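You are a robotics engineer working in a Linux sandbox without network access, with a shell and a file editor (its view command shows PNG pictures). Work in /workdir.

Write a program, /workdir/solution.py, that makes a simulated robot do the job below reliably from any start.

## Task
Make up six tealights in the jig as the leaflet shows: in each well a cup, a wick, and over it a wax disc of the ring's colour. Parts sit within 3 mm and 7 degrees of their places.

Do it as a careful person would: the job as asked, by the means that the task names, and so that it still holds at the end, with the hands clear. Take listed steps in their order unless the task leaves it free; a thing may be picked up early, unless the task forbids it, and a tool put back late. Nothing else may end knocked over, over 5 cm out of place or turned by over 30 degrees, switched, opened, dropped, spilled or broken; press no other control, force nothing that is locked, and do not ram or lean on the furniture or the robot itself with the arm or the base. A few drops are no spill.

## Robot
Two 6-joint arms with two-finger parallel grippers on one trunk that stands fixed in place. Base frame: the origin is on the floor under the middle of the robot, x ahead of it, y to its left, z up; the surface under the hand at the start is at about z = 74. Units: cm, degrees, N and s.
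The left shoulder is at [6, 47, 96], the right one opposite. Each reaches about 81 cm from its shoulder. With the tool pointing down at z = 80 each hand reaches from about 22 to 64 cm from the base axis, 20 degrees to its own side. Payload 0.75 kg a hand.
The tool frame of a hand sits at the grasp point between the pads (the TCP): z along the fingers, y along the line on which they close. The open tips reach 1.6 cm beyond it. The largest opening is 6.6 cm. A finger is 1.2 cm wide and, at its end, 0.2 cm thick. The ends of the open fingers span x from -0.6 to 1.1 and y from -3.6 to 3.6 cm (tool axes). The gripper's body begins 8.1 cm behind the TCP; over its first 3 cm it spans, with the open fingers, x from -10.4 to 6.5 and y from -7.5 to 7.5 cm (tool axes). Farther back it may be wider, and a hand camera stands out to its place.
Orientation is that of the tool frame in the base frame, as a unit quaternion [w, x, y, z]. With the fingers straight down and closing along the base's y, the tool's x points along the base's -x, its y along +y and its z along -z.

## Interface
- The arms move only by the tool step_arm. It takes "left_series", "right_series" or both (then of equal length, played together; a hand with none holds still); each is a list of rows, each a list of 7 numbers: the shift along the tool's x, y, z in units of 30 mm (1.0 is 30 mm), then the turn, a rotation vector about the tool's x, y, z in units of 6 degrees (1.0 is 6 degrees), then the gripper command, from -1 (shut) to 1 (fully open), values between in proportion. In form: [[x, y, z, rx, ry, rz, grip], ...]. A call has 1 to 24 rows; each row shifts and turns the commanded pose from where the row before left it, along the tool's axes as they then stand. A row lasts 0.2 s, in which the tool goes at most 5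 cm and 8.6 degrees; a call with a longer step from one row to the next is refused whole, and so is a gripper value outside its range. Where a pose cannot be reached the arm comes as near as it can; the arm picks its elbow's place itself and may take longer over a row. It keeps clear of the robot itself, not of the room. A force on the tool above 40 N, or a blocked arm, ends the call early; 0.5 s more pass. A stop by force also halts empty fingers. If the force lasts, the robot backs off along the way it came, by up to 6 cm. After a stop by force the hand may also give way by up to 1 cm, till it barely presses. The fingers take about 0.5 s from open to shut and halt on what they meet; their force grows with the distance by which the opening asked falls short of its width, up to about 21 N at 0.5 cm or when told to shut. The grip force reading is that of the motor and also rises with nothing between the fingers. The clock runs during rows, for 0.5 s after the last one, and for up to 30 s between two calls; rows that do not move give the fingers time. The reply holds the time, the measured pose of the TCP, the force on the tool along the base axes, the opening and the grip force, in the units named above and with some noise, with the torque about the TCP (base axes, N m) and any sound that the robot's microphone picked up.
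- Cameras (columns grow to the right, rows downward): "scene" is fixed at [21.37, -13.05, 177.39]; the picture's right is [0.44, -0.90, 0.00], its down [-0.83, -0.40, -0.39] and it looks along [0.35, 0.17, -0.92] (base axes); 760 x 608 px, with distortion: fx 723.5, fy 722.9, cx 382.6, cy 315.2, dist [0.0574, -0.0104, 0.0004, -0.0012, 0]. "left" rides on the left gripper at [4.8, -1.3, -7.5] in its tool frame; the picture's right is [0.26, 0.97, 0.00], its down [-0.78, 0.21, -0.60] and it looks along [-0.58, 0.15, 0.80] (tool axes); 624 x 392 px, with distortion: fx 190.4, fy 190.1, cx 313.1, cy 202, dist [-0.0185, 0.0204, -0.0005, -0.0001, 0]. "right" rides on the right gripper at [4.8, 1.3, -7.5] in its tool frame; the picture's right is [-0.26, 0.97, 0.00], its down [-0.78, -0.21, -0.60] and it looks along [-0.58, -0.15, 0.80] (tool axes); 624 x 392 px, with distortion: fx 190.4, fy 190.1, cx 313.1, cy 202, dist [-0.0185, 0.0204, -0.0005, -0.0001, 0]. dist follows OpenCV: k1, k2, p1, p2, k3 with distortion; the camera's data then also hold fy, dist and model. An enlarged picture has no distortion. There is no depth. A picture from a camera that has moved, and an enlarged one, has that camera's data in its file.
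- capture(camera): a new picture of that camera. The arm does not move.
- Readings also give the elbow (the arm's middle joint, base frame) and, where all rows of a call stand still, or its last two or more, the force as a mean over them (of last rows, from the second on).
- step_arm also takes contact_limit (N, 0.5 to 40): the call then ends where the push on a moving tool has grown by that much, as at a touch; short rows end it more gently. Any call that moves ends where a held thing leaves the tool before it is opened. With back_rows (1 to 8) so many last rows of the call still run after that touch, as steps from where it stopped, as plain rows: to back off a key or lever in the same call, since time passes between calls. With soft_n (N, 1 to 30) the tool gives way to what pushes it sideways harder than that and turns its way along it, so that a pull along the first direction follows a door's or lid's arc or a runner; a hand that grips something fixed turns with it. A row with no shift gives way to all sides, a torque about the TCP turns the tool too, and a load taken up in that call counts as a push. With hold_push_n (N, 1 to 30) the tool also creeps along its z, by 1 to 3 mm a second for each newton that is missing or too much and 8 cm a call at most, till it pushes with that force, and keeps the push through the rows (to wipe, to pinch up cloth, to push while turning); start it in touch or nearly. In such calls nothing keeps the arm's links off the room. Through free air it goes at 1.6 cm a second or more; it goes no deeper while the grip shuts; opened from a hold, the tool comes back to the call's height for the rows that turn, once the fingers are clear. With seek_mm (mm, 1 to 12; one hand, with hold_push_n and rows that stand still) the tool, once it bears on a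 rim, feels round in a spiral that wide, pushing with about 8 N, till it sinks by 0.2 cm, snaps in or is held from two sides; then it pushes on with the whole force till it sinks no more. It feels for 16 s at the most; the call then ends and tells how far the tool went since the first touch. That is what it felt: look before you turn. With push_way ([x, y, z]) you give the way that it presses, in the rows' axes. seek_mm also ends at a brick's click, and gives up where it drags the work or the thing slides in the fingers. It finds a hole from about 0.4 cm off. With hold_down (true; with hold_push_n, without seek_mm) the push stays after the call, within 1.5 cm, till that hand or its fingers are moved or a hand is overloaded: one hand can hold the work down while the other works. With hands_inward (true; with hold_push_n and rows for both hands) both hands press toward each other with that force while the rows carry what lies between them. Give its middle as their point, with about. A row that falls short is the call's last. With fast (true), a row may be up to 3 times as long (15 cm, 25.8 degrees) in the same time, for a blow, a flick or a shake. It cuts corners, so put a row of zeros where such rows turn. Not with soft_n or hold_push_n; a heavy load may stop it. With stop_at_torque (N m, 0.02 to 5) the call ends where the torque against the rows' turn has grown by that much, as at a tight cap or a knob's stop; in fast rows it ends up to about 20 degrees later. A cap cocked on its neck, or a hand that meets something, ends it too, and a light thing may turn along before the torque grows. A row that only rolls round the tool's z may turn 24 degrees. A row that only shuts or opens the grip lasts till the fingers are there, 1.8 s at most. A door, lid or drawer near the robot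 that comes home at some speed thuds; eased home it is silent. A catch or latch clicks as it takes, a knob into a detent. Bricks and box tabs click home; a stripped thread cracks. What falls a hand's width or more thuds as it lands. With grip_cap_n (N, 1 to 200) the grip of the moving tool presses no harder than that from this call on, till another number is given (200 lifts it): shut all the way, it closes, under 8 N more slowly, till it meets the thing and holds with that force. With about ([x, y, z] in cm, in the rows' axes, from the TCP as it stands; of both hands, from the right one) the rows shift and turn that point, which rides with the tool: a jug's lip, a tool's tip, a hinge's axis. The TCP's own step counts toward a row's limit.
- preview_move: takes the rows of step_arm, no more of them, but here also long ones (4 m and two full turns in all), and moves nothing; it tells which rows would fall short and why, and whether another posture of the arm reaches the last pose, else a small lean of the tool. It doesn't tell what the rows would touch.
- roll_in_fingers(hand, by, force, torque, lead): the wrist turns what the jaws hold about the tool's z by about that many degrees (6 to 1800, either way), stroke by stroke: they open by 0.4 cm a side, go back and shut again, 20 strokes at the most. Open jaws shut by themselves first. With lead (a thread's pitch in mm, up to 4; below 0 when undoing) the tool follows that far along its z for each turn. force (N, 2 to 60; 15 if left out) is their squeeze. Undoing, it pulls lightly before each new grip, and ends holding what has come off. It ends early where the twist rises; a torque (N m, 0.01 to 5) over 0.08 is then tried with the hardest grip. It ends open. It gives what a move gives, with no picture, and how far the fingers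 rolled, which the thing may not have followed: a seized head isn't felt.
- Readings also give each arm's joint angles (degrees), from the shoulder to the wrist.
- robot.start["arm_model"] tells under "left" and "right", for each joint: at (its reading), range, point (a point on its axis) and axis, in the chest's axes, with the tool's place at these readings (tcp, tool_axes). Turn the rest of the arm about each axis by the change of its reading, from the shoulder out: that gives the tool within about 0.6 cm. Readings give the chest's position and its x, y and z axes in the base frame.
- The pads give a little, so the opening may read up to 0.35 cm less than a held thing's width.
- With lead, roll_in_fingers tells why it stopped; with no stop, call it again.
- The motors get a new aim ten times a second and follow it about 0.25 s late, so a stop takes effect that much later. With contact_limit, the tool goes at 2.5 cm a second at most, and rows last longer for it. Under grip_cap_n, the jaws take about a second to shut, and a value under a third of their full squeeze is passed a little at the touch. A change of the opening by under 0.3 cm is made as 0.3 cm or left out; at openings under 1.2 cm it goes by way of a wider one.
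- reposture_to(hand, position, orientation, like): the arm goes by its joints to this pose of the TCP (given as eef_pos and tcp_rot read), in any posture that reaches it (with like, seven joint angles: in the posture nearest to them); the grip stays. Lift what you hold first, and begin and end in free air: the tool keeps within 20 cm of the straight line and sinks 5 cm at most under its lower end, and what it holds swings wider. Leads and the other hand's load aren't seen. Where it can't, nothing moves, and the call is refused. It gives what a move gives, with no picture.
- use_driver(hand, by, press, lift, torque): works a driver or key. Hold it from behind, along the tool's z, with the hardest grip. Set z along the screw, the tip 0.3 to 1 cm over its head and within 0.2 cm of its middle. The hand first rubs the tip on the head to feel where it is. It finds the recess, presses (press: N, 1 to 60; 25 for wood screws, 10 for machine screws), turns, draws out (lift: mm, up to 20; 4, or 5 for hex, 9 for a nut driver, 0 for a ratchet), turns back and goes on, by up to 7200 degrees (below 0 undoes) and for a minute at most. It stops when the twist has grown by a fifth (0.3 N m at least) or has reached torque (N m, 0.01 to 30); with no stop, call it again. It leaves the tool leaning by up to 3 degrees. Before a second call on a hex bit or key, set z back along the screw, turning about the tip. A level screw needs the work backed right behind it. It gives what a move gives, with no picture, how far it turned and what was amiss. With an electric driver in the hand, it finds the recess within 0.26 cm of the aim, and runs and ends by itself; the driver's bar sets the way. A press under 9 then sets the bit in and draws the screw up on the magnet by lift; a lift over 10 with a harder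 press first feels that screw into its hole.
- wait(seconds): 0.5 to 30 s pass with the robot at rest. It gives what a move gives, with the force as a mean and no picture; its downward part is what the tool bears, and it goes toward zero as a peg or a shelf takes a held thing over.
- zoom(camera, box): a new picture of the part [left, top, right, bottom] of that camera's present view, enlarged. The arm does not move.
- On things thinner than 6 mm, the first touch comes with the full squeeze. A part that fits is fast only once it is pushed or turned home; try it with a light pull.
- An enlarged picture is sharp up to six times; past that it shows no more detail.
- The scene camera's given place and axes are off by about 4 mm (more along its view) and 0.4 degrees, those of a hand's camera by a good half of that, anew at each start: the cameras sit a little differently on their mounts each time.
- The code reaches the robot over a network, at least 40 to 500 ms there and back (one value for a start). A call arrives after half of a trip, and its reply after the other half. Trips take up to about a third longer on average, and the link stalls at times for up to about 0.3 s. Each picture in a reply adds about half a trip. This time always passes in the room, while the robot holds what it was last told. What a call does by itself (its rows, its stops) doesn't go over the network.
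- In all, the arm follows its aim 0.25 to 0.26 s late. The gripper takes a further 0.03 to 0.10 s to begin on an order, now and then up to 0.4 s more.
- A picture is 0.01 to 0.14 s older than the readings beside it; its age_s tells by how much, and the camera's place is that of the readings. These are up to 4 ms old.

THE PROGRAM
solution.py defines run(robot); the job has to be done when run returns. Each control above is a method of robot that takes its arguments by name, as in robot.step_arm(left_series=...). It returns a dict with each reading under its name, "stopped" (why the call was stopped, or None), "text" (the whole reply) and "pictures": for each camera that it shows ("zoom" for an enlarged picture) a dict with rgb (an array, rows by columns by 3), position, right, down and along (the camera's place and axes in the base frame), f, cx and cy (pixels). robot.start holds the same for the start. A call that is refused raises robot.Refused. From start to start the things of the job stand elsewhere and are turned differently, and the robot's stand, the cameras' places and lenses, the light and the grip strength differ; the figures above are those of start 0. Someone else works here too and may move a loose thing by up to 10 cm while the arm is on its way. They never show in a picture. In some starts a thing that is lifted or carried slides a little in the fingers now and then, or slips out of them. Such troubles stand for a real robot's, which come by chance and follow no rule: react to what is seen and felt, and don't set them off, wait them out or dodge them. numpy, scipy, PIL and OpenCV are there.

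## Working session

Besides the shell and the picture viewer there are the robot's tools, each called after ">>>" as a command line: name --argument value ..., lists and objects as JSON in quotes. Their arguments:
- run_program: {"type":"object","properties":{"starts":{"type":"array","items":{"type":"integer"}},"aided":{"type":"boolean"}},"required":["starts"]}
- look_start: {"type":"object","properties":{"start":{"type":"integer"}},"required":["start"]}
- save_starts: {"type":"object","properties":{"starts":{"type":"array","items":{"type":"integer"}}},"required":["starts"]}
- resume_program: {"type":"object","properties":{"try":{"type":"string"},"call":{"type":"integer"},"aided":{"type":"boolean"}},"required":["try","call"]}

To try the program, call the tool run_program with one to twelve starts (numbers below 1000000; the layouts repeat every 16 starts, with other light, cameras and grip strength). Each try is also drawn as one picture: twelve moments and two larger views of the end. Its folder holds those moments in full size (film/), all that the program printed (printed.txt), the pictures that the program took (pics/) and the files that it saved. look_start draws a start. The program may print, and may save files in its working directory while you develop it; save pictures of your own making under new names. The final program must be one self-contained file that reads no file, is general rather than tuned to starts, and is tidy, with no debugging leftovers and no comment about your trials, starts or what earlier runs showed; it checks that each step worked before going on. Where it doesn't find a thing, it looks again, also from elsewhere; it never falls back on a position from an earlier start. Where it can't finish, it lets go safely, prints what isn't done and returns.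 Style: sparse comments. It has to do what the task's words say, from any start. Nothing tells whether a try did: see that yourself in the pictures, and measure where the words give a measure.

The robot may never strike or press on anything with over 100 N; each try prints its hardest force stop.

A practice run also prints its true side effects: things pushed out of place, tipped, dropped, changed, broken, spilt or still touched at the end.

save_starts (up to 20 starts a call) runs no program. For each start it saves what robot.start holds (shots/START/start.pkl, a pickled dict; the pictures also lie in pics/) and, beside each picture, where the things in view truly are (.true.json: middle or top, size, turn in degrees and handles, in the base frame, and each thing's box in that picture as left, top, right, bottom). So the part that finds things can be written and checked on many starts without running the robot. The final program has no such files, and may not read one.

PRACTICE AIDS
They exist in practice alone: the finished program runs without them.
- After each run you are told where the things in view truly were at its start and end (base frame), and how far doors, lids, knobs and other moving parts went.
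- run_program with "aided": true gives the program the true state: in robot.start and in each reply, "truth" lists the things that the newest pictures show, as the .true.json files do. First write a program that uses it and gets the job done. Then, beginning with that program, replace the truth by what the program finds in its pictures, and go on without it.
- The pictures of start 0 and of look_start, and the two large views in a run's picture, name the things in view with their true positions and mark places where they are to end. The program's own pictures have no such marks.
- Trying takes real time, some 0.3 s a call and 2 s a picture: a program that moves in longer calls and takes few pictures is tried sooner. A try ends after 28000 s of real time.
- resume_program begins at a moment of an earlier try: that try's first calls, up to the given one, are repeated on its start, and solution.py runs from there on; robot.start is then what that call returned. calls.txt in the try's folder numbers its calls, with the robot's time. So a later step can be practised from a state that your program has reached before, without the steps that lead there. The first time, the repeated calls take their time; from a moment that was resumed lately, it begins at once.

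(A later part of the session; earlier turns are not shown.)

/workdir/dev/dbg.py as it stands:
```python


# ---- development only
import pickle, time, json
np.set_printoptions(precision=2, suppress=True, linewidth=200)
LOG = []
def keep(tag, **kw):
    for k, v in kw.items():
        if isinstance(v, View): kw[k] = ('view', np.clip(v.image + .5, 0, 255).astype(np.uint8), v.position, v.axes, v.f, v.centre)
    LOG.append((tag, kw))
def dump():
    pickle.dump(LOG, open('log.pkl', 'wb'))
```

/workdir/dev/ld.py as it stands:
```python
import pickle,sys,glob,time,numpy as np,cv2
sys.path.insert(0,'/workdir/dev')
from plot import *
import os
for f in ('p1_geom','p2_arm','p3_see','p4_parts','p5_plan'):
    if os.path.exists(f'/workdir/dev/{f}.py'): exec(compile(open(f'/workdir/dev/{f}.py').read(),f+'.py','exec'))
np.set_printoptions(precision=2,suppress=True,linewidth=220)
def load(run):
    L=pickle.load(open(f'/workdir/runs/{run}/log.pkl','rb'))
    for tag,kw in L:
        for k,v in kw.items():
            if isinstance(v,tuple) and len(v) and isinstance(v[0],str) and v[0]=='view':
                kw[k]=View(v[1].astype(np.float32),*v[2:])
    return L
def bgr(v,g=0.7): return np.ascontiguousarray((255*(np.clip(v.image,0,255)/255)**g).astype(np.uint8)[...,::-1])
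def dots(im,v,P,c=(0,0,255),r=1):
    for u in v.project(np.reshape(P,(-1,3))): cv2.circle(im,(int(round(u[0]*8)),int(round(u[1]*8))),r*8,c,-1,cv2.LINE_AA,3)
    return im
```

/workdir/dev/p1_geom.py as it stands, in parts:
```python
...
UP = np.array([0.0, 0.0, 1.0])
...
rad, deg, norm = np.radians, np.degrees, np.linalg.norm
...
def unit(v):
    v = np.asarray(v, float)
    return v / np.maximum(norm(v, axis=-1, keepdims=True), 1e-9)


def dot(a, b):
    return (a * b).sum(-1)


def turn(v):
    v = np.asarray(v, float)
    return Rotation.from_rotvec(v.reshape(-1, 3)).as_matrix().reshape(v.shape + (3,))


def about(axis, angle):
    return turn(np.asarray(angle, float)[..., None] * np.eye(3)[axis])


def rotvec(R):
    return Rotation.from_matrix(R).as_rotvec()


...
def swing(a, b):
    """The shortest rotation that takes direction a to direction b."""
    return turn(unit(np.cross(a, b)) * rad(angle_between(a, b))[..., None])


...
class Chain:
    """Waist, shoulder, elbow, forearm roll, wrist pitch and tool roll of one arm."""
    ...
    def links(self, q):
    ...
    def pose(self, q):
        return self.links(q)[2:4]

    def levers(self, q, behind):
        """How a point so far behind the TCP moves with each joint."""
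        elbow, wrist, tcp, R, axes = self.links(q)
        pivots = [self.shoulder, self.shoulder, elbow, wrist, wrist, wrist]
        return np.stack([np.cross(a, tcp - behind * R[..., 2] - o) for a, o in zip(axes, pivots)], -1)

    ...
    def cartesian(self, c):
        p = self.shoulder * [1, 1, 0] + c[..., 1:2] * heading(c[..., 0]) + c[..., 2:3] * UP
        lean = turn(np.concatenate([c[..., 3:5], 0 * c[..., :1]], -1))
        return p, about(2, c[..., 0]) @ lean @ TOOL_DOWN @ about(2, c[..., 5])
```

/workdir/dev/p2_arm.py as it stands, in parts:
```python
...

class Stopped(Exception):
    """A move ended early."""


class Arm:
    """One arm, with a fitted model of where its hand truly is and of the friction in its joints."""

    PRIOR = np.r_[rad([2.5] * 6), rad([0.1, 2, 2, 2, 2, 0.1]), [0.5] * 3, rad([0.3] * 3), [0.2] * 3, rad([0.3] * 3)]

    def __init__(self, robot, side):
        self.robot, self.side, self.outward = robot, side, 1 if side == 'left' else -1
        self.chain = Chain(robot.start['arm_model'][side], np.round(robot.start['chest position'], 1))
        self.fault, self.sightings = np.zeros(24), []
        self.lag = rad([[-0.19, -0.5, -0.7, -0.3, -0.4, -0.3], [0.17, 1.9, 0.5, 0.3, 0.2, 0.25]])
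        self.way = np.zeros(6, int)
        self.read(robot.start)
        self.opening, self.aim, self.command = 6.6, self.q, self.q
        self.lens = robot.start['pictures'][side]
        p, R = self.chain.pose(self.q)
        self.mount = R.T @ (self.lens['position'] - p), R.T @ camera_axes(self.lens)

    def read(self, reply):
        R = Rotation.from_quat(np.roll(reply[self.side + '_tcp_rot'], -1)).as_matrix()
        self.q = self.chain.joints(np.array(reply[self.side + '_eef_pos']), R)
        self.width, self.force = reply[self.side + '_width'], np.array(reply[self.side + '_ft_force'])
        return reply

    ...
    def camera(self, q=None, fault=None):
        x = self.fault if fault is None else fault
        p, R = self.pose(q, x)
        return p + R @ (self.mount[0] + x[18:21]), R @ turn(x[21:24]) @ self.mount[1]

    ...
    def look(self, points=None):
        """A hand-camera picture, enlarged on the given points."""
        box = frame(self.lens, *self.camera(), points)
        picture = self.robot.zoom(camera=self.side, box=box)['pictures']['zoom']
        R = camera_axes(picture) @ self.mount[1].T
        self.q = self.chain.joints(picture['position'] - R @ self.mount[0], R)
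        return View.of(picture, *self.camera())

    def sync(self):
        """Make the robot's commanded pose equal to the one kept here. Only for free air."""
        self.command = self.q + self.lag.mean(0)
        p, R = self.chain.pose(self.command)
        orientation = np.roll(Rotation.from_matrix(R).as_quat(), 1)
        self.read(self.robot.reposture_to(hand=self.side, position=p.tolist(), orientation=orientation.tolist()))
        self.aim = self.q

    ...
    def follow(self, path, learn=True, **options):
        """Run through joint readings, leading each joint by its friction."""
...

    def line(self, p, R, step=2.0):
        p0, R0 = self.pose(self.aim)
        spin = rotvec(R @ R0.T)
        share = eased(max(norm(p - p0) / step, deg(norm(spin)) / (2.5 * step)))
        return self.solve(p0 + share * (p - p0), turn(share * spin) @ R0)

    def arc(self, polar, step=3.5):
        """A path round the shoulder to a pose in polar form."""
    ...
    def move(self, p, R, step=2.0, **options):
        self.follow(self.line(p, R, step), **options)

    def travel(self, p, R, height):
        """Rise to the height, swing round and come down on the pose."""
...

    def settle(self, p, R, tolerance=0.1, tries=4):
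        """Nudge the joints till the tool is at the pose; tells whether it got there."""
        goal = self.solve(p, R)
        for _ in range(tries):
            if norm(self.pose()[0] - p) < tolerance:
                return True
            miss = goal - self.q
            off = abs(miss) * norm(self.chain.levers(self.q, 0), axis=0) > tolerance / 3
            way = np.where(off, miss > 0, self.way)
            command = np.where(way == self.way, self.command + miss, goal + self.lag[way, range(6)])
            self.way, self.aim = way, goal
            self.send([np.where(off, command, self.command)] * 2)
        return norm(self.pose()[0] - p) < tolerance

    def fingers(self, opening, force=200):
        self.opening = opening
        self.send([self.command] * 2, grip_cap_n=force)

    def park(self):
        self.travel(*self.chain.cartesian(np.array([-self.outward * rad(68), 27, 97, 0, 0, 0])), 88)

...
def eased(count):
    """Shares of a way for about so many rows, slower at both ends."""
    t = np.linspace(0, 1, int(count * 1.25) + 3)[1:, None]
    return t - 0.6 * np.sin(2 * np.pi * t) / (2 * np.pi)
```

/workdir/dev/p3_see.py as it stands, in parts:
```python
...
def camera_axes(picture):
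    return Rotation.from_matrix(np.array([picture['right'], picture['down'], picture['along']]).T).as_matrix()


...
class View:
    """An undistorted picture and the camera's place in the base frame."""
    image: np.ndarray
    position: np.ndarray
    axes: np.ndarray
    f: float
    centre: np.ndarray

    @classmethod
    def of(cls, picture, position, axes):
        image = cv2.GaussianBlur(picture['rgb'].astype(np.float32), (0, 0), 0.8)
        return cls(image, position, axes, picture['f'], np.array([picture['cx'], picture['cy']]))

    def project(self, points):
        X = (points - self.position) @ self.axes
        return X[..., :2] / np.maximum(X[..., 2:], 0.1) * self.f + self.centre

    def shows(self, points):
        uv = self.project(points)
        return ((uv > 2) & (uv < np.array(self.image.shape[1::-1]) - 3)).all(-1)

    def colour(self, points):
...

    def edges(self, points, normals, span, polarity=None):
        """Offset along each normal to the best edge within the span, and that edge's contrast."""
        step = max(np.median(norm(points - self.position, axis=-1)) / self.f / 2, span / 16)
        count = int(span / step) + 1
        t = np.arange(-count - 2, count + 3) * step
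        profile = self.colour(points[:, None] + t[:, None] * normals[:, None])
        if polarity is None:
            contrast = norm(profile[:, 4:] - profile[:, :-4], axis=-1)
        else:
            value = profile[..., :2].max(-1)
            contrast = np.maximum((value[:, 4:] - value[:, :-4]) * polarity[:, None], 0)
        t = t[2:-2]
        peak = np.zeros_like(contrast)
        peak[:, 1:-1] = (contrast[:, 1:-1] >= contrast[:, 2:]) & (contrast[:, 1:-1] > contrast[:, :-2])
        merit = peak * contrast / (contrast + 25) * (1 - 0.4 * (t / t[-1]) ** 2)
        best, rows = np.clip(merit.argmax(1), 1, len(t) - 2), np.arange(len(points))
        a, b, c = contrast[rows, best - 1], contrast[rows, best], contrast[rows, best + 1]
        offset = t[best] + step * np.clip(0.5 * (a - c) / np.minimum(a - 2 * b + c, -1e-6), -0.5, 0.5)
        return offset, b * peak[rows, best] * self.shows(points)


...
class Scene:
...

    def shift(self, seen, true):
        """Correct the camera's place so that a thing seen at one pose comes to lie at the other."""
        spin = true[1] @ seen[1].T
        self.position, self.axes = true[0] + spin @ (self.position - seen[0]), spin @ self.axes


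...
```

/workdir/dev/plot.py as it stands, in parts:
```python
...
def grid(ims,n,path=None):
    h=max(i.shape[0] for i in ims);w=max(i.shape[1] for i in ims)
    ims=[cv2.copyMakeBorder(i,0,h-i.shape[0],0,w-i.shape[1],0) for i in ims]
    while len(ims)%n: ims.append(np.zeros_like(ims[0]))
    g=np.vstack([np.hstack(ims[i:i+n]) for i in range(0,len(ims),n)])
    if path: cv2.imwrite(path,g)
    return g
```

```bash
cd /workdir && cat > dev/e9.py <<'EOF'
def run(robot):
    A=[Arm(robot,'left'),Arm(robot,'right')]
    for a in A:
        a.sync(); a.park(); a.follow(a.arc(np.array([-a.outward*rad(20),52,90,0,rad(-5),0])))
    Z=[0,0,0,0,0,0,1]
    def st(rows,**o):
        r=robot.step_arm(left_series=rows,right_series=rows,**o); out=[]
        for a in A:
            a.read(r); p,R=a.chain.pose(a.q); out.append(np.r_[10*p@a.chain.pose(a.command)[1],deg(a.q)])
        return np.array(out)
    def rep(tag,f,n=11):
        X=np.array([f(k) for k in range(n)])[1:]; D=np.diff(X,axis=0)
        keep(tag,X=X)
        print(tag.ljust(20),'noise',np.sqrt((D.var(0)/2).mean(0)),' drift',D.mean(0)[:,:3].ravel())
    v=np.array([0.3,0.3,-0.6,0,0,0])
    row=lambda s:[*map(float,v*s),1]
    up=[row(1),Z]
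    dn=lambda ss:[row(-s) for s in ss]
    rep('1 row',lambda k:st(up+dn([1])))
    rep('5 rows',lambda k:st(up+dn([.2]*5)))
    rep('20 rows',lambda k:st(up+dn([.05]*20)))
    rep('taper',lambda k:st(up+dn([.4,.2,.1,.1,.1,.05,.05])))
    rep('taper+tiny',lambda k:st(up+dn([.4,.2,.1,.1,.1,.05])+dn([.01]*5)))
    rep('round',lambda k:st([row(0.1),Z]+dn([.1/15]*15)),6)
    for s in (0.02,0.04,0.08,0.16):
        rep('pair %.2f'%s,lambda k:st([row(s),row(-s)]))
    for s in (0.02,0.05,0.1,0.3):
        rep('roll %.2f'%s,lambda k:st([[0,0,0,0,0,s,1],[0,0,0,0,0,-s,1]]))
    dump()
EOF
cat dev/p1_geom.py dev/p2_arm.py dev/p3_see.py dev/dbg.py dev/e9.py > solution.py && python3 -c "import solution"
```

```text
(no output)
```

>>> run_program --starts '[0]'

```text
start 0: the program ran to its end; ended at 282 s after 155 calls; force stops 0; side effects: none; picture: runs/014_start0/film.png
truly, at the start (base frame, cm): tealight jig middle [51.5, 10.4, 75.1], turned 149.0 degrees; tealight cup middle [49.9, 42.9, 75.6], turned -16.0 degrees; wick middle [51.6, 28.5, 76.6], turned 142.0 degrees; cream wax disc middle [65.7, -9.0, 75.5], turned -43.0 degrees; tealight cup middle [68.1, 40.0, 75.4], turned 56.0 degrees; wick middle [59.3, 34.8, 76.6], turned -136.0 degrees; red wax disc middle [68.5, -26.6, 75.2], turned -125.0 degrees; tealight cup middle [47.3, 27.0, 75.6], turned 90.0 degrees; wick middle [62.1, 30.3, 76.6], turned 153.0 degrees; green wax disc middle [53.2, -26.4, 75.5], turned 153.0 degrees; tealight cup middle [56.3, 46.0, 75.3], turned -52.0 degrees; wick middle [59.0, -12.1, 76.6], turned 144.0 degrees; red wax disc middle [60.4, -27.0, 75.5], turned 160.0 degrees; tealight cup middle [67.9, 28.3, 75.5], turned 71.0 degrees; wick middle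 [56.5, -9.0, 76.6], turned -58.0 degrees; green wax disc middle [51.9, -7.9, 75.5], turned 34.0 degrees
truly, at the end (base frame, cm): tealight jig middle [51.5, 10.4, 75.1], turned 149.0 degrees; tealight cup middle [49.9, 42.9, 75.6], turned -16.0 degrees; wick middle [51.6, 28.5, 76.6], turned 142.0 degrees; cream wax disc middle [65.7, -9.0, 75.5], turned -43.0 degrees; tealight cup middle [68.1, 40.0, 75.4], turned 56.0 degrees; wick middle [59.3, 34.8, 76.6], turned -136.0 degrees; red wax disc middle [68.5, -26.6, 75.2], turned -125.0 degrees; tealight cup middle [47.3, 27.0, 75.6], turned 90.0 degrees; wick middle [62.1, 30.3, 76.6], turned 153.0 degrees; green wax disc middle [53.2, -26.4, 75.5], turned 153.0 degrees; tealight cup middle [56.3, 46.0, 75.3], turned -52.0 degrees; wick middle [59.0, -12.1, 76.6], turned 144.0 degrees; red wax disc middle [60.4, -27.0, 75.5], turned 160.0 degrees; tealight cup middle [67.9, 28.3, 75.5], turned 71.0 degrees; wick middle [56.5, -9.0, 76.6], turned -58.0 degrees; green wax disc middle [51.9, -7.9, 75.5], turned 34.0 degrees
1 row                noise [0.46 0.8  0.61 0.09 0.11 0.16 0.01 0.1  0.09]  drift [ 0.01 -0.08 -0.11 -0.21 -0.   -0.13]
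5 rows               noise [0.46 0.36 0.21 0.04 0.1  0.17 0.03 0.09 0.06]  drift [-0.04 -0.08  0.09  0.2   0.01 -0.02]
20 rows              noise [0.36 0.33 0.41 0.03 0.09 0.12 0.04 0.1  0.04]  drift [ 0.99  1.05 -0.05  1.04  0.98 -0.03]
taper                noise [0.36 0.27 0.3  0.04 0.07 0.12 0.03 0.08 0.05]  drift [ 0.03  0.15 -0.    0.21  0.15 -0.05]
taper+tiny           noise [0.48 0.26 0.47 0.04 0.07 0.08 0.04 0.07 0.05]  drift [ 0.06 -0.06  0.16 -0.02  0.03  0.08]
round                noise [0.21 0.29 0.2  0.03 0.02 0.06 0.01 0.07 0.04]  drift [-0.62 -0.37 -0.4  -0.62 -0.72 -0.32]
pair 0.02            noise [0.07 0.04 0.08 0.   0.02 0.03 0.   0.03 0.02]  drift [-0.14 -0.03 -0.03 -0.11 -0.05  0.02]
pair 0.04            noise [0.04 0.03 0.04 0.   0.01 0.03 0.   0.03 0.02]  drift [-0.01 -0.01  0.05 -0.01 -0.02  0.03]
pair 0.08            noise [0.05 0.06 0.04 0.01 0.01 0.02 0.   0.03 0.01]  drift [ 0.02 -0.05  0.08  0.02  0.    0.07]
pair 0.16            noise [0.04 0.08 0.09 0.01 0.02 0.04 0.01 0.05 0.02]  drift [0.07 0.04 0.12 0.08 0.   0.1 ]
roll 0.02            noise [0.05 0.04 0.04 0.   0.01 0.02 0.   0.01 0.02]  drift [-0.02  0.02  0.06  0.03  0.01  0.05]
roll 0.05            noise [0.05 0.05 0.06 0.01 0.01 0.02 0.   0.03 0.01]  drift [ 0.01 -0.02  0.03 -0.01  0.01  0.07]
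roll 0.10            noise [0.2  0.03 0.05 0.01 0.02 0.04 0.02 0.08 0.03]  drift [ 0.02 -0.03  0.04 -0.03  0.01  0.09]
roll 0.30            noise [0.23 0.11 0.05 0.02 0.02 0.05 0.06 0.07 0.16]  drift [ 0.01  0.01 -0.    0.04 -0.03 -0.03]
```

```bash
cd /workdir
python3 - <<'EOF'
exec(open('/workdir/dev/ld.py').read())
st=pickle.load(open('shots/0/start.pkl','rb'))
D=[]
for run in ('012_start0','012_start21','012_start42'):
  L=load(run)
  for side in ('left','right'):
    ch=Chain(st['arm_model'][side],np.array([0,0,96.]))
    S=[k for t,k in L if t=='slow' and k['side']==side]
    q=np.array([k['q'] for k in S]); D.append((deg(np.array([k['cmd']-k['q'] for k in S])),np.array([k['way'] for k in S]),ch.levers(q,13)[:,2]))
lag,w,tq=[np.concatenate(x) for x in zip(*D)]
for j in range(6):
    o=[]
    for s in (0,1):
        m=w[:,j]==s; A=np.c_[np.ones(m.sum()),tq[m,j]]; x=np.linalg.lstsq(A,lag[m,j],rcond=1e-6)[0]; o+=['%.2f %+.4f*L (sd %.2f)'%(*x,(lag[m,j]-A@x).std())]
    print(j,o,tq[:,j].min().round(1),tq[:,j].max().round(1))
EOF
```

```text
0 ['-0.18 +0.0000*L (sd 0.09)', '0.15 +0.0000*L (sd 0.11)'] 0.0 0.0
1 ['-0.74 +0.0213*L (sd 0.17)', '0.16 +0.0511*L (sd 0.17)'] 40.8 62.1
2 ['-0.30 +0.0068*L (sd 0.35)', '1.32 -0.0254*L (sd 0.31)'] 25.2 34.0
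3 ['-0.11 +0.0649*L (sd 0.20)', '0.14 +0.1099*L (sd 0.20)'] -1.8 1.7
4 ['-0.33 +0.0127*L (sd 0.27)', '0.14 +0.0537*L (sd 0.32)'] -5.0 0.9
5 ['-0.14 -0.0000*L (sd 0.24)', '0.17 +0.0000*L (sd 0.26)'] -0.0 0.0
```

```bash
cd /workdir && python3 - <<'EOF'
s=open('/workdir/dev/p2_arm.py').read()
s=s.replace('''        self.lag = rad([[-0.19, -0.5, -0.7, -0.3, -0.4, -0.3], [0.17, 1.9, 0.5, 0.3, 0.2, 0.25]])
        self.way = np.zeros(6, int)
        self.read(robot.start)
        self.opening, self.aim, self.command = 6.6, self.q, self.q
''','''        self.extra_lag, self.way = np.zeros((2, 6)), np.zeros(6, int)
        self.read(robot.start)
        self.opening, self.aim, self.command, self.sent = 6.6, self.q, self.q, self.chain.pose(self.q)
''')
s=s.replace('''[0.2] * 3, rad([0.3] * 3)]
''','''[0.2] * 3, rad([0.3] * 3)]
    LAG = rad([[-0.17, -0.74, -0.1, -0.13, -0.3, -0.15], [0.17, 0.16, 0.56, 0.13, 0.15, 0.15]])
    LAG_PER_CM = rad([[0, 0.021, 0, 0.08, 0.04, 0], [0, 0.051, 0, 0.08, 0.04, 0]])
''')
a=s.index('    def sync(self):'); b=s.index('    def line(self')
s=s[:a]+'''    def lag(self, q):
        """How far each joint trails its command, going down and going up."""
        return self.LAG + self.LAG_PER_CM * self.chain.levers(q, 13)[2] + self.extra_lag

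    def sync(self):
        """Make the robot's commanded pose equal to the one kept here. Only for free air."""
        command = self.q + self.lag(self.q).mean(0)
        p, R = self.chain.pose(command)
        orientation = np.roll(Rotation.from_matrix(R).as_quat(), 1)
        try:
            self.read(self.robot.reposture_to(hand=self.side, position=p.tolist(), orientation=orientation.tolist()))
        except self.robot.Refused:
            return
        self.aim, self.command, self.sent = self.q, command, (p, R)

    def send(self, commands, **options):
        rows, (p, R) = [], self.sent
        for command in commands:
            there, turned = self.chain.pose(command)
            count = int(max(norm(there - p) / 4.6, deg(norm(rotvec(R.T @ turned))) / 8)) + 1
            for there, turned in zip(*self.chain.pose(np.linspace(self.command, command, count + 1)[1:])):
                shift, spin = np.round(R.T @ (there - p), 2), np.round(deg(rotvec(R.T @ turned)), 2)
                rows.append([*shift / 3, *spin / 6, self.opening / 3.3 - 1])
                p, R = p + R @ shift, R @ turn(rad(spin))
            self.command, self.sent = command, (p, R)
        for batch in np.array_split(np.array(rows), (len(rows) + 23) // 24):
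            reply = self.read(self.robot.step_arm(**{self.side + '_series': batch.tolist()}, **options))
            if reply['stopped']:
                self.aim, self.command, self.sent = self.q, self.q, self.chain.pose(self.q)
                raise Stopped(reply['stopped'])

    def follow(self, path, learn=True, **options):
        """Run through joint readings, leading each moving joint by its friction."""
        commands, start = [], self.q
        for q in path:
            moving, lag = abs(q - self.aim) > 1e-5, self.lag(q)
            self.way = np.where(moving, q > self.aim, self.way)
            lead = np.where(moving, lag[self.way, range(6)], lag.mean(0))
            if not commands:
                commands.append(self.aim + 0.7 * lead + 0.3 * lag.mean(0))
            commands.append(q + lead)
            self.aim = q
        self.send(commands + commands[-1:], **options)
        if learn:
            moved = moving & ((self.q - start) * (2 * self.way - 1) > rad(0.5))
            self.extra_lag[self.way, range(6)] += 0.25 * moved * np.clip(self.aim - self.q, -0.008, 0.008)

'''+s[b:]
a=s.index('    def settle(self'); b=s.index('    def fingers(self')
s=s[:a]+'''    def settle(self, p, sideways=0.08, upward=0.12, tries=8, point=np.zeros(3)):
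        """Nudge waist, shoulder and elbow till a point of the tool is at p; tells whether it got there."""
        weight, push = 1 / np.array([sideways, sideways, upward]), np.zeros((2, 6))
        for attempt in range(tries + 1):
            tcp, R = self.pose()
            miss = (p - tcp - R @ point) * weight
            if max(norm(miss[:2]), abs(miss[2])) < 1 or attempt == tries:
                return attempt < tries
            J = self.chain.levers(self.q, -point[2]) * weight[:, None]
            masks = [np.r_[mask, 0, 0, 0] for mask in np.ndindex(2, 2, 2)][1:]
            steps = [mask * np.linalg.lstsq(J * mask, miss, rcond=None)[0] for mask in masks]
            step = min(steps, key=lambda s: norm(J @ s - miss) + 0.25 * np.count_nonzero(s))
            way, lag, self.aim = (step > 0).astype(int), self.lag(self.q), self.q + step
            self.send([self.aim + np.where(step, (lag + push)[way, range(6)], lag.mean(0))] * 2)
            short = (step != 0) * (self.aim - self.q)
            push[way, range(6)] += 0.6 * short + rad(0.04) * np.sign(step) * (short * step > 0.7 * step ** 2)
        self.aim = self.q

'''+s[b:]
s=s.replace('''            if max(norm(miss[:2]), abs(miss[2])) < 1 or attempt == tries:
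                return attempt < tries
''','''            there = max(norm(miss[:2]), abs(miss[2])) < 1
            if there or attempt == tries:
                self.aim = self.q
                return there
''').replace('''step ** 2)
        self.aim = self.q
''','''step ** 2)
''')
open('/workdir/dev/p2_arm.py','w').write(s)
EOF
cat > dev/e10.py <<'EOF'
def run(robot):
    A=[Arm(robot,'left'),Arm(robot,'right')]
    for a in A: a.sync(); a.park()
    a=A[0]; q0=a.q
    for sg in (1,-1):
        for k in range(3): a.read(robot.step_arm(left_series=[[0,0,0,0,0,sg*0.04/6,1]]*24))
        print('roll',deg(a.q-q0))
    rs=np.random.RandomState(0); n=[0]; send=Arm.send
    def counted(s,*x,**k): n[0]+=1; return send(s,*x,**k)
    Arm.send=counted
    for a in A:
        for k in range(12):
            r=rs.uniform(46,62) if k<9 else rs.uniform(64,71)
            p,R=a.chain.cartesian(np.array([-a.outward*rad(rs.uniform(55,62)),r,84,0,-rad(max(r-55,0)*3),rad(rs.uniform(-40,40))]))
            a.travel(p+3*UP,R,88); e=a.pose()[0]-p-3*UP
            a.move(p,R,1.0); e0=a.pose()[0]-p
            n[0]=0; ok=a.settle(p,0.04,0.12,12); m=n[0]; e1=a.pose()[0]-p
            q=a.q; step=np.array([0,-0.7/r,0,0,0,0]); a.follow(q+step*eased(2),learn=False)
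            ideal=a.pose(q+step*(a.q-q)[1]/step[1])[0]
            print(a.side[0],'%.0f'%r,10*e,10*e0,ok,m,10*e1,'dive',10*(a.pose()[0]-ideal),'%.2f'%((a.q-q)[1]/step[1]))
        print(deg(a.extra_lag)); a.park()
EOF
cat dev/p1_geom.py dev/p2_arm.py dev/p3_see.py dev/dbg.py dev/e10.py > solution.py && python3 -c "import solution"
```

```text
(no output)
```

>>> run_program --starts '[35]'

```text
start 35: the program ran to its end; ended at 324 s after 182 calls; force stops 0; side effects: none; picture: runs/015_start35/film.png
truly, at the start (base frame, cm): tealight jig middle [56.7, -4.0, 75.1], turned 180.0 degrees; tealight cup middle [45.8, 30.9, 75.6], turned -90.0 degrees; wick middle [65.8, 37.2, 74.4], turned -148.0 degrees; cream wax disc middle [58.2, -20.0, 75.5], turned 164.0 degrees; tealight cup middle [41.5, 12.0, 75.3], turned -83.0 degrees; wick middle [66.8, 10.8, 74.4], turned -146.0 degrees; red wax disc middle [49.0, -21.1, 75.5], turned -92.0 degrees; tealight cup middle [62.0, 12.4, 75.4], turned 71.0 degrees; wick middle [60.1, 34.2, 76.6], turned 172.0 degrees; green wax disc middle [55.5, -31.1, 75.5], turned -100.0 degrees; tealight cup middle [55.7, 32.2, 75.6], turned 10.0 degrees; wick middle [59.7, -28.6, 76.6], turned 174.0 degrees; red wax disc middle [63.1, -34.2, 75.5], turned -113.0 degrees; tealight cup middle [66.7, 28.0, 75.6], turned 53.0 degrees; wick middle [66.1, -39.1, 76.6], turned 109.0 degrees; green wax disc middle [66.9, -17.3, 75.3], turned 14.0 degrees
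truly, at the end (base frame, cm): tealight jig middle [56.7, -4.0, 75.1], turned 180.0 degrees; tealight cup middle [45.8, 30.9, 75.6], turned -90.0 degrees; wick middle [65.8, 37.2, 74.4], turned -148.0 degrees; cream wax disc middle [58.2, -20.0, 75.5], turned 164.0 degrees; tealight cup middle [41.5, 12.0, 75.3], turned -83.0 degrees; wick middle [66.8, 10.8, 74.4], turned -146.0 degrees; red wax disc middle [49.0, -21.1, 75.5], turned -92.0 degrees; tealight cup middle [62.0, 12.4, 75.4], turned 71.0 degrees; wick middle [60.1, 34.2, 76.6], turned 172.0 degrees; green wax disc middle [55.5, -31.1, 75.5], turned -100.0 degrees; tealight cup middle [55.7, 32.2, 75.6], turned 10.0 degrees; wick middle [59.7, -28.6, 76.6], turned 174.0 degrees; red wax disc middle [63.1, -34.2, 75.5], turned -113.0 degrees; tealight cup middle [66.7, 28.0, 75.6], turned 53.0 degrees; wick middle [66.1, -39.1, 76.6], turned 109.0 degrees; green wax disc middle [66.9, -17.3, 75.3], turned 14.0 degrees
01 -0.36 -0.18] 0.78
l 55 [-0.54 -0.74  0.4 ] [-0.34 -0.44 -0.3 ] False 12 [ 0.46 -0.94  0.7 ] dive [-0.47  0.69  0.11] 1.34
l 53 [ 1.01 -0.96  0.2 ] [-0.29  1.44 -0.2 ] True 3 [ 0.31 -0.16  0.6 ] dive [ 0.11 -0.93  0.96] 1.41
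l 52 [-1.09 -0.65 -1.  ] [-1.59  0.65  0.  ] True 9 [ 0.31 -0.25 -0.3 ] dive [-0.49  1.09 -1.44] 1.11
l 55 [-0.54 -0.37 -0.4 ] [-0.14  0.23 -1.1 ] True 0 [-0.14  0.23 -1.1 ] dive [ 0.19 -0.27 -0.02] 0.91
l 47 [ 0.82 -0.7  -0.3 ] [-0.18  0.8  -1.3 ] True 3 [ 0.02 -0.   -0.4 ] dive [-0.07  0.27 -0.45] 1.08
l 58 [-0.37  0.46  0.  ] [-0.37  0.86 -1.1 ] True 6 [-0.27  0.16  0.7 ] dive [-0.63  0.61 -1.33] 1.23
l 59 [-0.61  0.39 -3.9 ] [-0.41  0.09 -0.5 ] True 2 [ 0.09  0.29 -0.2 ] dive [ 0.07 -0.08 -0.84] 0.87
l 48 [-1.12  0.87  0.1 ] [-0.02 -0.63 -0.3 ] True 7 [ 0.38 -0.03  0.  ] dive [-0.36 -0.24 -0.24] 0.92
l 71 [-0.84  0.75 -1.2 ] [-0.44  0.45 -1.2 ] True 9 [0.26 0.25 0.8 ] dive [ 0.01  0.19 -0.49] 1.43
l 66 [0.83 0.79 0.2 ] [0.33 0.79 0.2 ] True 4 [0.33 0.09 0.  ] dive [ 0.18  0.44 -0.51] 1.19
l 68 [1.07 0.15 0.1 ] [ 0.07  0.55 -0.2 ] True 3 [ 0.27 -0.25  0.3 ] dive [-0.07 -0.71  0.03] 0.88
[[-0.02 -0.24  0.43  0.    0.3   0.  ]
 [ 0.   -0.05  0.    0.    0.    0.03]]
r 56 [ 0.11  0.87 -0.5 ] [0.01 0.37 0.9 ] True 0 [0.01 0.37 0.9 ] dive [-0.81 -1.04 -1.46] 0.88
r 57 [ 0.97 -0.36  1.3 ] [ 0.67 -0.46  0.5 ] True 1 [ 0.17 -0.26  0.3 ] dive [-0.07 -0.21 -1.67] 0.78
r 57 [-0.51  0.86  1.  ] [-0.81  0.06 -0.4 ] True 2 [ 0.19  0.26 -0.6 ] dive [-0.32 -0.37 -1.25] 0.91
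r 57 [ 0.46  0.18 -1.3 ] [ 0.16 -0.22  0.  ] True 0 [ 0.16 -0.22  0.  ] dive [-0.33 -0.64 -3.47] 0.45
r 51 [0.57 1.16 0.6 ] [-1.03 -0.94 -1.6 ] False 12 [0.07 0.56 0.5 ] dive [-0.47 -0.45 -1.22] 0.81
r 53 [ 1.43 -0.06 -0.7 ] [ 1.63  0.14 -0.1 ] True 10 [-0.07  0.24 -0.3 ] dive [ 0.24 -0.02  0.34] 1.09
r 49 [-0.19 -0.28 -2.7 ] [ 0.21 -0.48  0.3 ] True 4 [-0.09  0.32 -0.5 ] dive [-0.2  -0.12 -0.42] 1.21
r 50 [-0.58 -0.99  0.5 ] [-0.08 -0.19  0.5 ] True 0 [-0.08 -0.19  0.5 ] dive [-0.02 -0.17  0.32] 0.98
r 49 [-0.05  0.14 -1.1 ] [-0.15  0.34  0.9 ] True 0 [-0.15  0.34  0.9 ] dive [-0.15 -0.31 -1.03] 0.95
r 65 [-0.25 -0.48  0.7 ] [-0.05 -0.38 -0.1 ] True 0 [-0.05 -0.38 -0.1 ] dive [-0.09 -0.03 -1.31] 0.70
r 70 [-0.85 -0.54 -1.4 ] [ 0.05  0.76 -0.5 ] True 2 [ 0.15 -0.14  0.2 ] dive [0.31 0.07 0.26] 1.42
r 65 [-0.76 -0.15  1.4 ] [-0.46  0.65  0.5 ] True 2 [ 0.24 -0.05  0.6 ] dive [-0.58  1.16  0.12] 0.99
[[ 0.   -0.12  0.24  0.    0.21  0.  ]
 [-0.01 -0.11  0.    0.    0.   -0.03]]
```

```bash
cd /workdir && head -4 runs/015_start35/printed.txt
```

```text
roll [-0.34  0.31 -0.45  0.23 -0.28  2.48]
roll [-0.17  0.41 -0.28 -0.    0.12  0.91]
l 55 [ 0.75  0.45 -0.5 ] [ 0.25  1.25 -0.6 ] True 6 [-0.05  0.15 -0.4 ] dive [ 0.01 -0.36 -0.18] 0.78
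l 55 [-0.54 -0.74  0.4 ] [-0.34 -0.44 -0.3 ] False 12 [ 0.46 -0.94  0.7 ] dive [-0.47  0.69  0.11] 1.34
```

```bash
cd /workdir && python3 - <<'EOF'
exec(open('/workdir/dev/ld.py').read())
st=pickle.load(open('shots/0/start.pkl','rb'))
rows=[]
for run in ('012_start0','012_start21','012_start42'):
  L=load(run)
  for side in ('left','right'):
    ch=Chain(st['arm_model'][side],np.array([0,0,96.]))
    S=[k for t,k in L if t=='slow' and k['side']==side]
    q=np.array([k['q'] for k in S]); lag=np.array([k['cmd']-k['q'] for k in S]); w=np.array([k['way'] for k in S]); tq=ch.levers(q,13)[:,2]
    res=lag.copy()
    for j in range(6):
        A=np.c_[w[:,j],1-w[:,j],tq[:,j]*w[:,j],tq[:,j]*(1-w[:,j])]
        res[:,j]-=A@np.linalg.lstsq(A,lag[:,j],rcond=None)[0]
    J=np.concatenate([ch.levers(q,0),np.stack(ch.links(q)[4],-1)],1)
    Rb=np.swapaxes(about(2,q[:,0]),1,2); J=np.concatenate([Rb@J[:,:3],Rb@J[:,3:]],1)
    v=np.einsum('nij,nj->ni',J,(2*w-1)*rad([1.5,1.8,2.2,2,2,2]))
    rows.append((np.einsum('nij,nj->ni',J,res),v,J,lag,w,tq))
X,V,J,lag,w,tq=[np.concatenate(x) for x in zip(*rows)]
print('resid sd',X[:,:3].std(0),deg(X[:,3:].std(0)))
print('corr with motion',np.array([np.corrcoef(X[:,i],V[:,i])[0,1] for i in range(6)]))
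print(np.corrcoef(X.T))
# joint fit with Cartesian trailing
N=len(J); A=np.zeros((N,6,26))
for j in range(6):
    A[:,j,4*j:4*j+4]=np.c_[w[:,j],1-w[:,j],tq[:,j]*w[:,j],tq[:,j]*(1-w[:,j])]
Ji=np.linalg.inv(J)
A[:,:,24]=np.einsum('nij,nj->ni',Ji[:,:,:3],unit(V[:,:3])); A[:,:,25]=np.einsum('nij,nj->ni',Ji[:,:,3:],unit(V[:,3:]))
W=J*np.r_[1,1,1,25,25,25][:,None]
x=np.linalg.lstsq((W@A).reshape(-1,26),np.einsum('nij,nj->ni',W,lag).ravel(),rcond=1e-8)[0]
r=np.einsum('nij,nj->ni',J,lag-A@x); print(x[24],deg(x[25]),r[:,:3].std(0),deg(r[:,3:].std(0))); print(deg(x[:24]).reshape(6,4))
print('kurt',((r/r.std(0))**4).mean(0), 'norms',np.percentile(norm(r[:,:3],axis=1),[5,25,50,75,95,100]))
EOF
```

```text
resid sd [0.09 0.07 0.09] [0.14 0.19 0.15]
corr with motion [ 0.21 -0.06  0.14 -0.05  0.32  0.06]
[[ 1.    0.01  0.43 -0.05 -0.59  0.01]
 [ 0.01  1.   -0.18  0.14 -0.01  0.03]
 [ 0.43 -0.18  1.   -0.03 -0.51  0.07]
 [-0.05  0.14 -0.03  1.    0.02 -0.17]
 [-0.59 -0.01 -0.51  0.02  1.   -0.05]
 [ 0.01  0.03  0.07 -0.17 -0.05  1.  ]]
0.02480567114527089 0.1216625447409948 [0.08 0.08 0.09] [0.14 0.15 0.14]
[[ 0.14 -0.16  0.    0.  ]
 [ 0.18 -0.63  0.05  0.02]
 [ 1.02 -0.13 -0.01  0.  ]
 [ 0.09 -0.06  0.07  0.08]
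 [ 0.1  -0.23  0.04  0.04]
 [ 0.11 -0.08 -0.   -0.  ]]
kurt [3.02 3.59 3.08 2.81 3.41 2.73] norms [0.05 0.09 0.13 0.16 0.23 0.38]
```

```bash
cd /workdir
cat > /tmp/m.py <<'EOF'
exec(open('/workdir/dev/ld.py').read())
log,am=pickle.load(open('runs/005_start0/log.pkl','rb'))
FINGER=np.array([[[x,y,z] for x in (x0,x1) for y in (y0,y1)] for z,x0,x1,y0,y1 in ((1.6,-0.6,0.6,0,0.2),(-4,-1.7,2.2,0.2,1.7),(-3.6,0,2.4,0.2,2.9),(-7,-2.3,3.2,0.3,3.0))])
ims=[]
for i in (24,26,27,28):
    tag,d,r,_,_=log[i]
    R=Rotation.from_quat(np.roll(r['left_tcp_rot'],-1)).as_matrix(); p=np.array(r['left_eef_pos']); w=r['left_width']
    v=View.of(d,d['position'],camera_axes(d)); im=bgr(v,0.55)
    for s in (-1,1):
        for piece in (FINGER[:2],FINGER[1:]):
            P=p+((piece.reshape(-1,3)+[0,w/2,0])*[1,s,1])@R.T
            cv2.polylines(im,[cv2.convexHull(v.project(P).round().astype(np.int32))],True,(0,0,255),1,cv2.LINE_AA)
    ims.append(im)
st=pickle.load(open('shots/9/start.pkl','rb'))
L=load('011_start10')
for side in ('left','right'):
    k=[k for t,k in L if t=='sight' and k['side']==side][0]; v=k['v']; im=bgr(v,.55)
    ch=Chain(st['arm_model'][side],np.array([0,0,96.])); p,R=ch.pose(k['q'])
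    for s in (-1,1):
        for piece in (FINGER[:2],FINGER[1:]):
            P=p+((piece.reshape(-1,3)+[0,3.3,0])*[1,s,1])@R.T
            cv2.polylines(im,[cv2.convexHull(v.project(P).round().astype(np.int32))],True,(0,0,255),1,cv2.LINE_AA)
    ims.append(im)
grid(ims,3,'/tmp/a.png')
EOF
python3 /tmp/m.py
```

```text
(no output)
```

View /tmp/a.png

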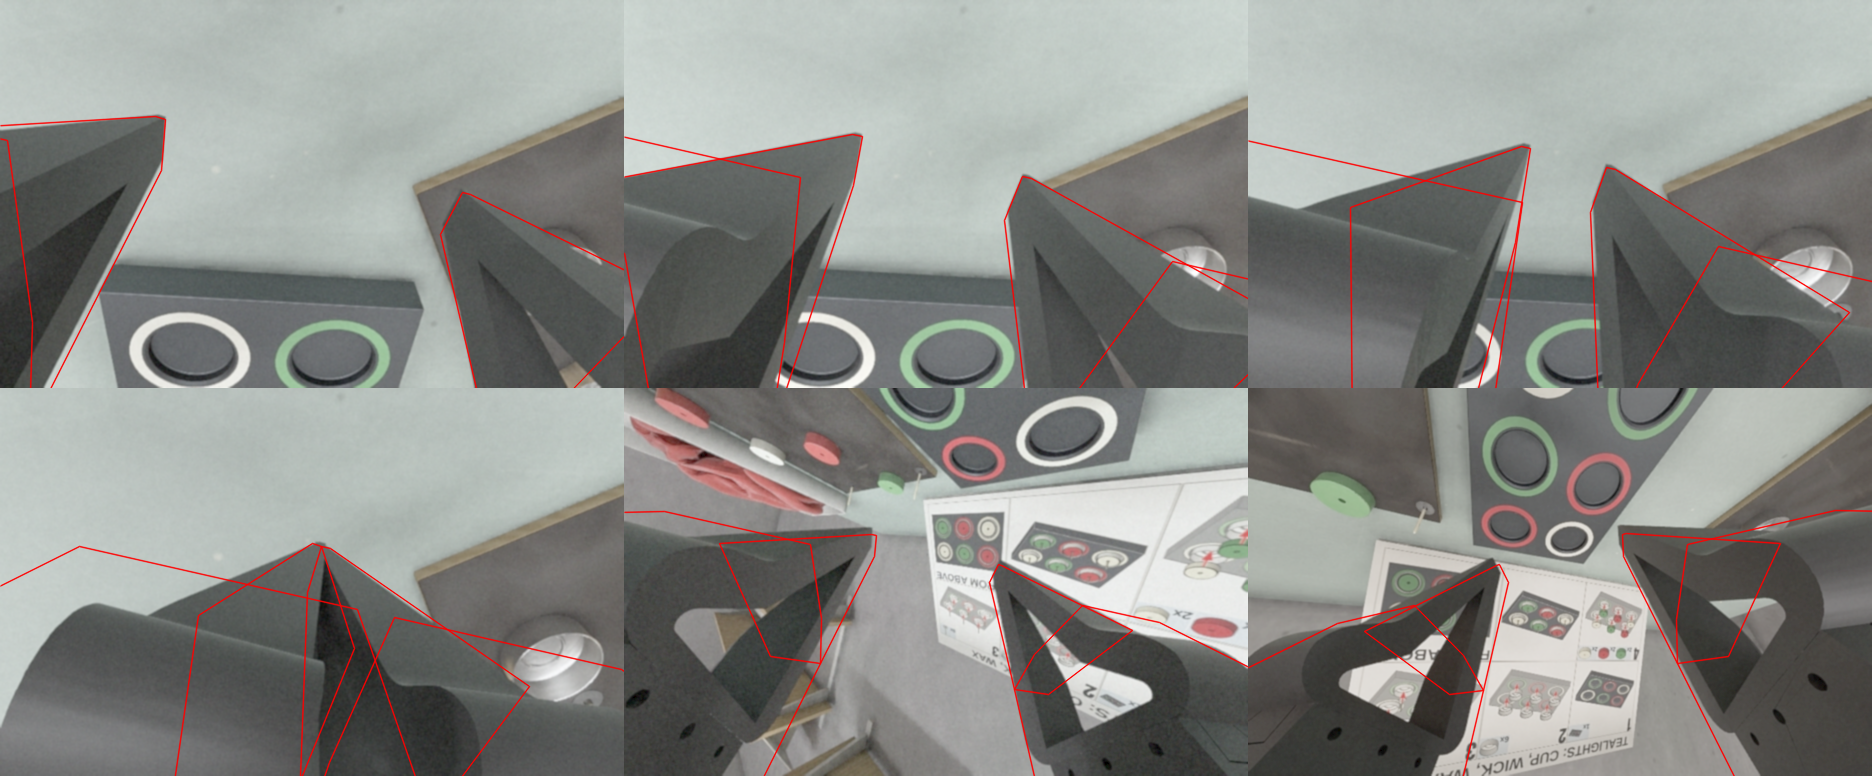

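```bash
cd /workdir && python3 - <<'EOF'
s=open('/workdir/dev/p3_see.py').read()
s=s.replace('''    centre: np.ndarray

''','''    centre: np.ndarray
    free: np.ndarray

''')
s=s.replace('''        return cls(image, position, axes, picture['f'], np.array([picture['cx'], picture['cy']]))
''','''        free = np.pad(np.ones(np.subtract(image.shape[:2], 6), np.uint8), 3)
        return cls(image, position, axes, picture['f'], np.array([picture['cx'], picture['cy']]), free)

    def hide(self, corners, margin):
        """Leave out what lies behind a convex body."""
        hull = cv2.convexHull(np.clip(self.project(corners), -2e4, 2e4).round().astype(np.int32))
        cv2.fillConvexPoly(self.free, hull, 0)
        cv2.polylines(self.free, [hull], True, 0, int(2 * margin * self.f) + 3)
''')
s=s.replace('''        uv = self.project(points)
        return ((uv > 2) & (uv < np.array(self.image.shape[1::-1]) - 3)).all(-1)
''','''        uv = np.clip(self.project(points), 0, np.subtract(self.free.shape[::-1], 1)).astype(int)
        return self.free[uv[..., 1], uv[..., 0]] > 0
''')
s=s.replace('''    def edges(self, points''','''    def patch(self, centre, half, scale):
        """The view as a camera in the same place would see it, looking at the centre with so many pixels a cm."""
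        ray, size = centre - self.position, int(half * scale)
        axes, f = swing(self.axes[:, 2], ray) @ self.axes, scale * norm(ray)
        pixels = np.indices((2 * size + 1,) * 2)[::-1].transpose(1, 2, 0) - size
        points = centre + pixels @ axes.T[:2] / scale
        sharp = self.image
        if self.f > 1.5 * f:
            sharp = cv2.GaussianBlur(sharp, (0, 0), 0.4 * self.f / f)
        uv = self.project(points).astype(np.float32)
        image = cv2.remap(sharp, uv[..., 0], uv[..., 1], cv2.INTER_LINEAR, borderMode=cv2.BORDER_REPLICATE)
        return View(image, self.position, axes, f, np.array([size, size]), self.shows(points).astype(np.uint8))

    def grain(self):
        """The direction of the edges as a field of doubled angles, nearly regardless of their contrast."""
        root = np.sqrt(self.image + 10)
        gx, gy = (cv2.Sobel(root, cv2.CV_32F, *order, scale=1 / 8) for order in ((1, 0), (0, 1)))
        field = np.dstack([dot(gx, gx) - dot(gy, gy), 2 * dot(gx, gy)])
        return field / (norm(field, axis=-1, keepdims=True) + 0.02) * self.free[..., None]

    def edges(self, points''')
s=s.replace('''        """Correct the camera's place so that a thing seen at one pose comes to lie at the other."""
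        spin = true[1] @ seen[1].T
        self.position, self.axes = true[0] + spin @ (self.position - seen[0]), spin @ self.axes
''','''        """Correct the camera's place so that a flat thing seen at this pose lies level at that height."""
        spin = swing(R[:, 2], UP)
        ray = spin @ (p - self.position)
        self.position, self.axes = self.position + ray * ((height - self.position[2]) / ray[2] - 1), spin @ self.axes
        return self.position + ray, spin @ R
''').replace("def shift(self, seen, true):","def level(self, p, R, height):")
open('/workdir/dev/p3_see.py','w').write(s)
s=open('/workdir/dev/p2_arm.py').read()
s=s.replace('''        return View.of(picture, *self.camera())
''','''        view, (p, R) = View.of(picture, *self.camera()), self.pose()
        for side in (-1, 1):
            for piece in (FINGER[:2], FINGER[1:]):
                view.hide(p + (piece.reshape(-1, 3) + [0, self.width / 2, 0]) * [1, side, 1] @ R.T, 0.008)
        return view
''')
s=s.replace('''class Stopped(Exception):''','''# Cross-sections of a finger in the tool frame, from its tip back.
FINGER = np.array([[[x, y, z] for x in xs for y in ys] for z, xs, ys in (
    (1.6, (-0.6, 0.6), (0, 0.2)), (-4, (-1.7, 2.2), (0.2, 1.7)),
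    (-4.1, (0, 2.4), (0.2, 2.9)), (-7, (-2.3, 3), (0.3, 3)))])


class Stopped(Exception):''')
open('/workdir/dev/p2_arm.py','w').write(s)
s=open('/workdir/dev/dbg.py').read()
s=s.replace("v.f, v.centre)","v.f, v.centre, np.packbits(v.free))")
open('/workdir/dev/dbg.py','w').write(s)
s=open('/workdir/dev/ld.py').read()
s=s.replace("kw[k]=View(v[1].astype(np.float32),*v[2:])","sh=v[1].shape[:2]; kw[k]=View(v[1].astype(np.float32),*v[2:6],np.unpackbits(v[6])[:sh[0]*sh[1]].reshape(sh) if len(v)>6 else np.pad(np.ones(np.subtract(sh,6),np.uint8),3))")
open('/workdir/dev/ld.py','w').write(s)
EOF
cat > /tmp/m.py <<'EOF'
exec(open('/workdir/dev/ld.py').read())
L=load('011_start10'); P=[kw for t,kw in L if t=='part']
ims=[]
for i in (13,5,1,7,17,21):
    v=P[i]['v']; c=np.array(P[i]['c']); 
    im=bgr(v,0.9); h,w=im.shape[:2]; ims.append(cv2.resize(im[50:370,150:490],None,fx=1.8,fy=1.8,interpolation=cv2.INTER_CUBIC))
grid(ims,3,'/tmp/a.png')
EOF
python3 /tmp/m.py
```

```text
(no output)
```

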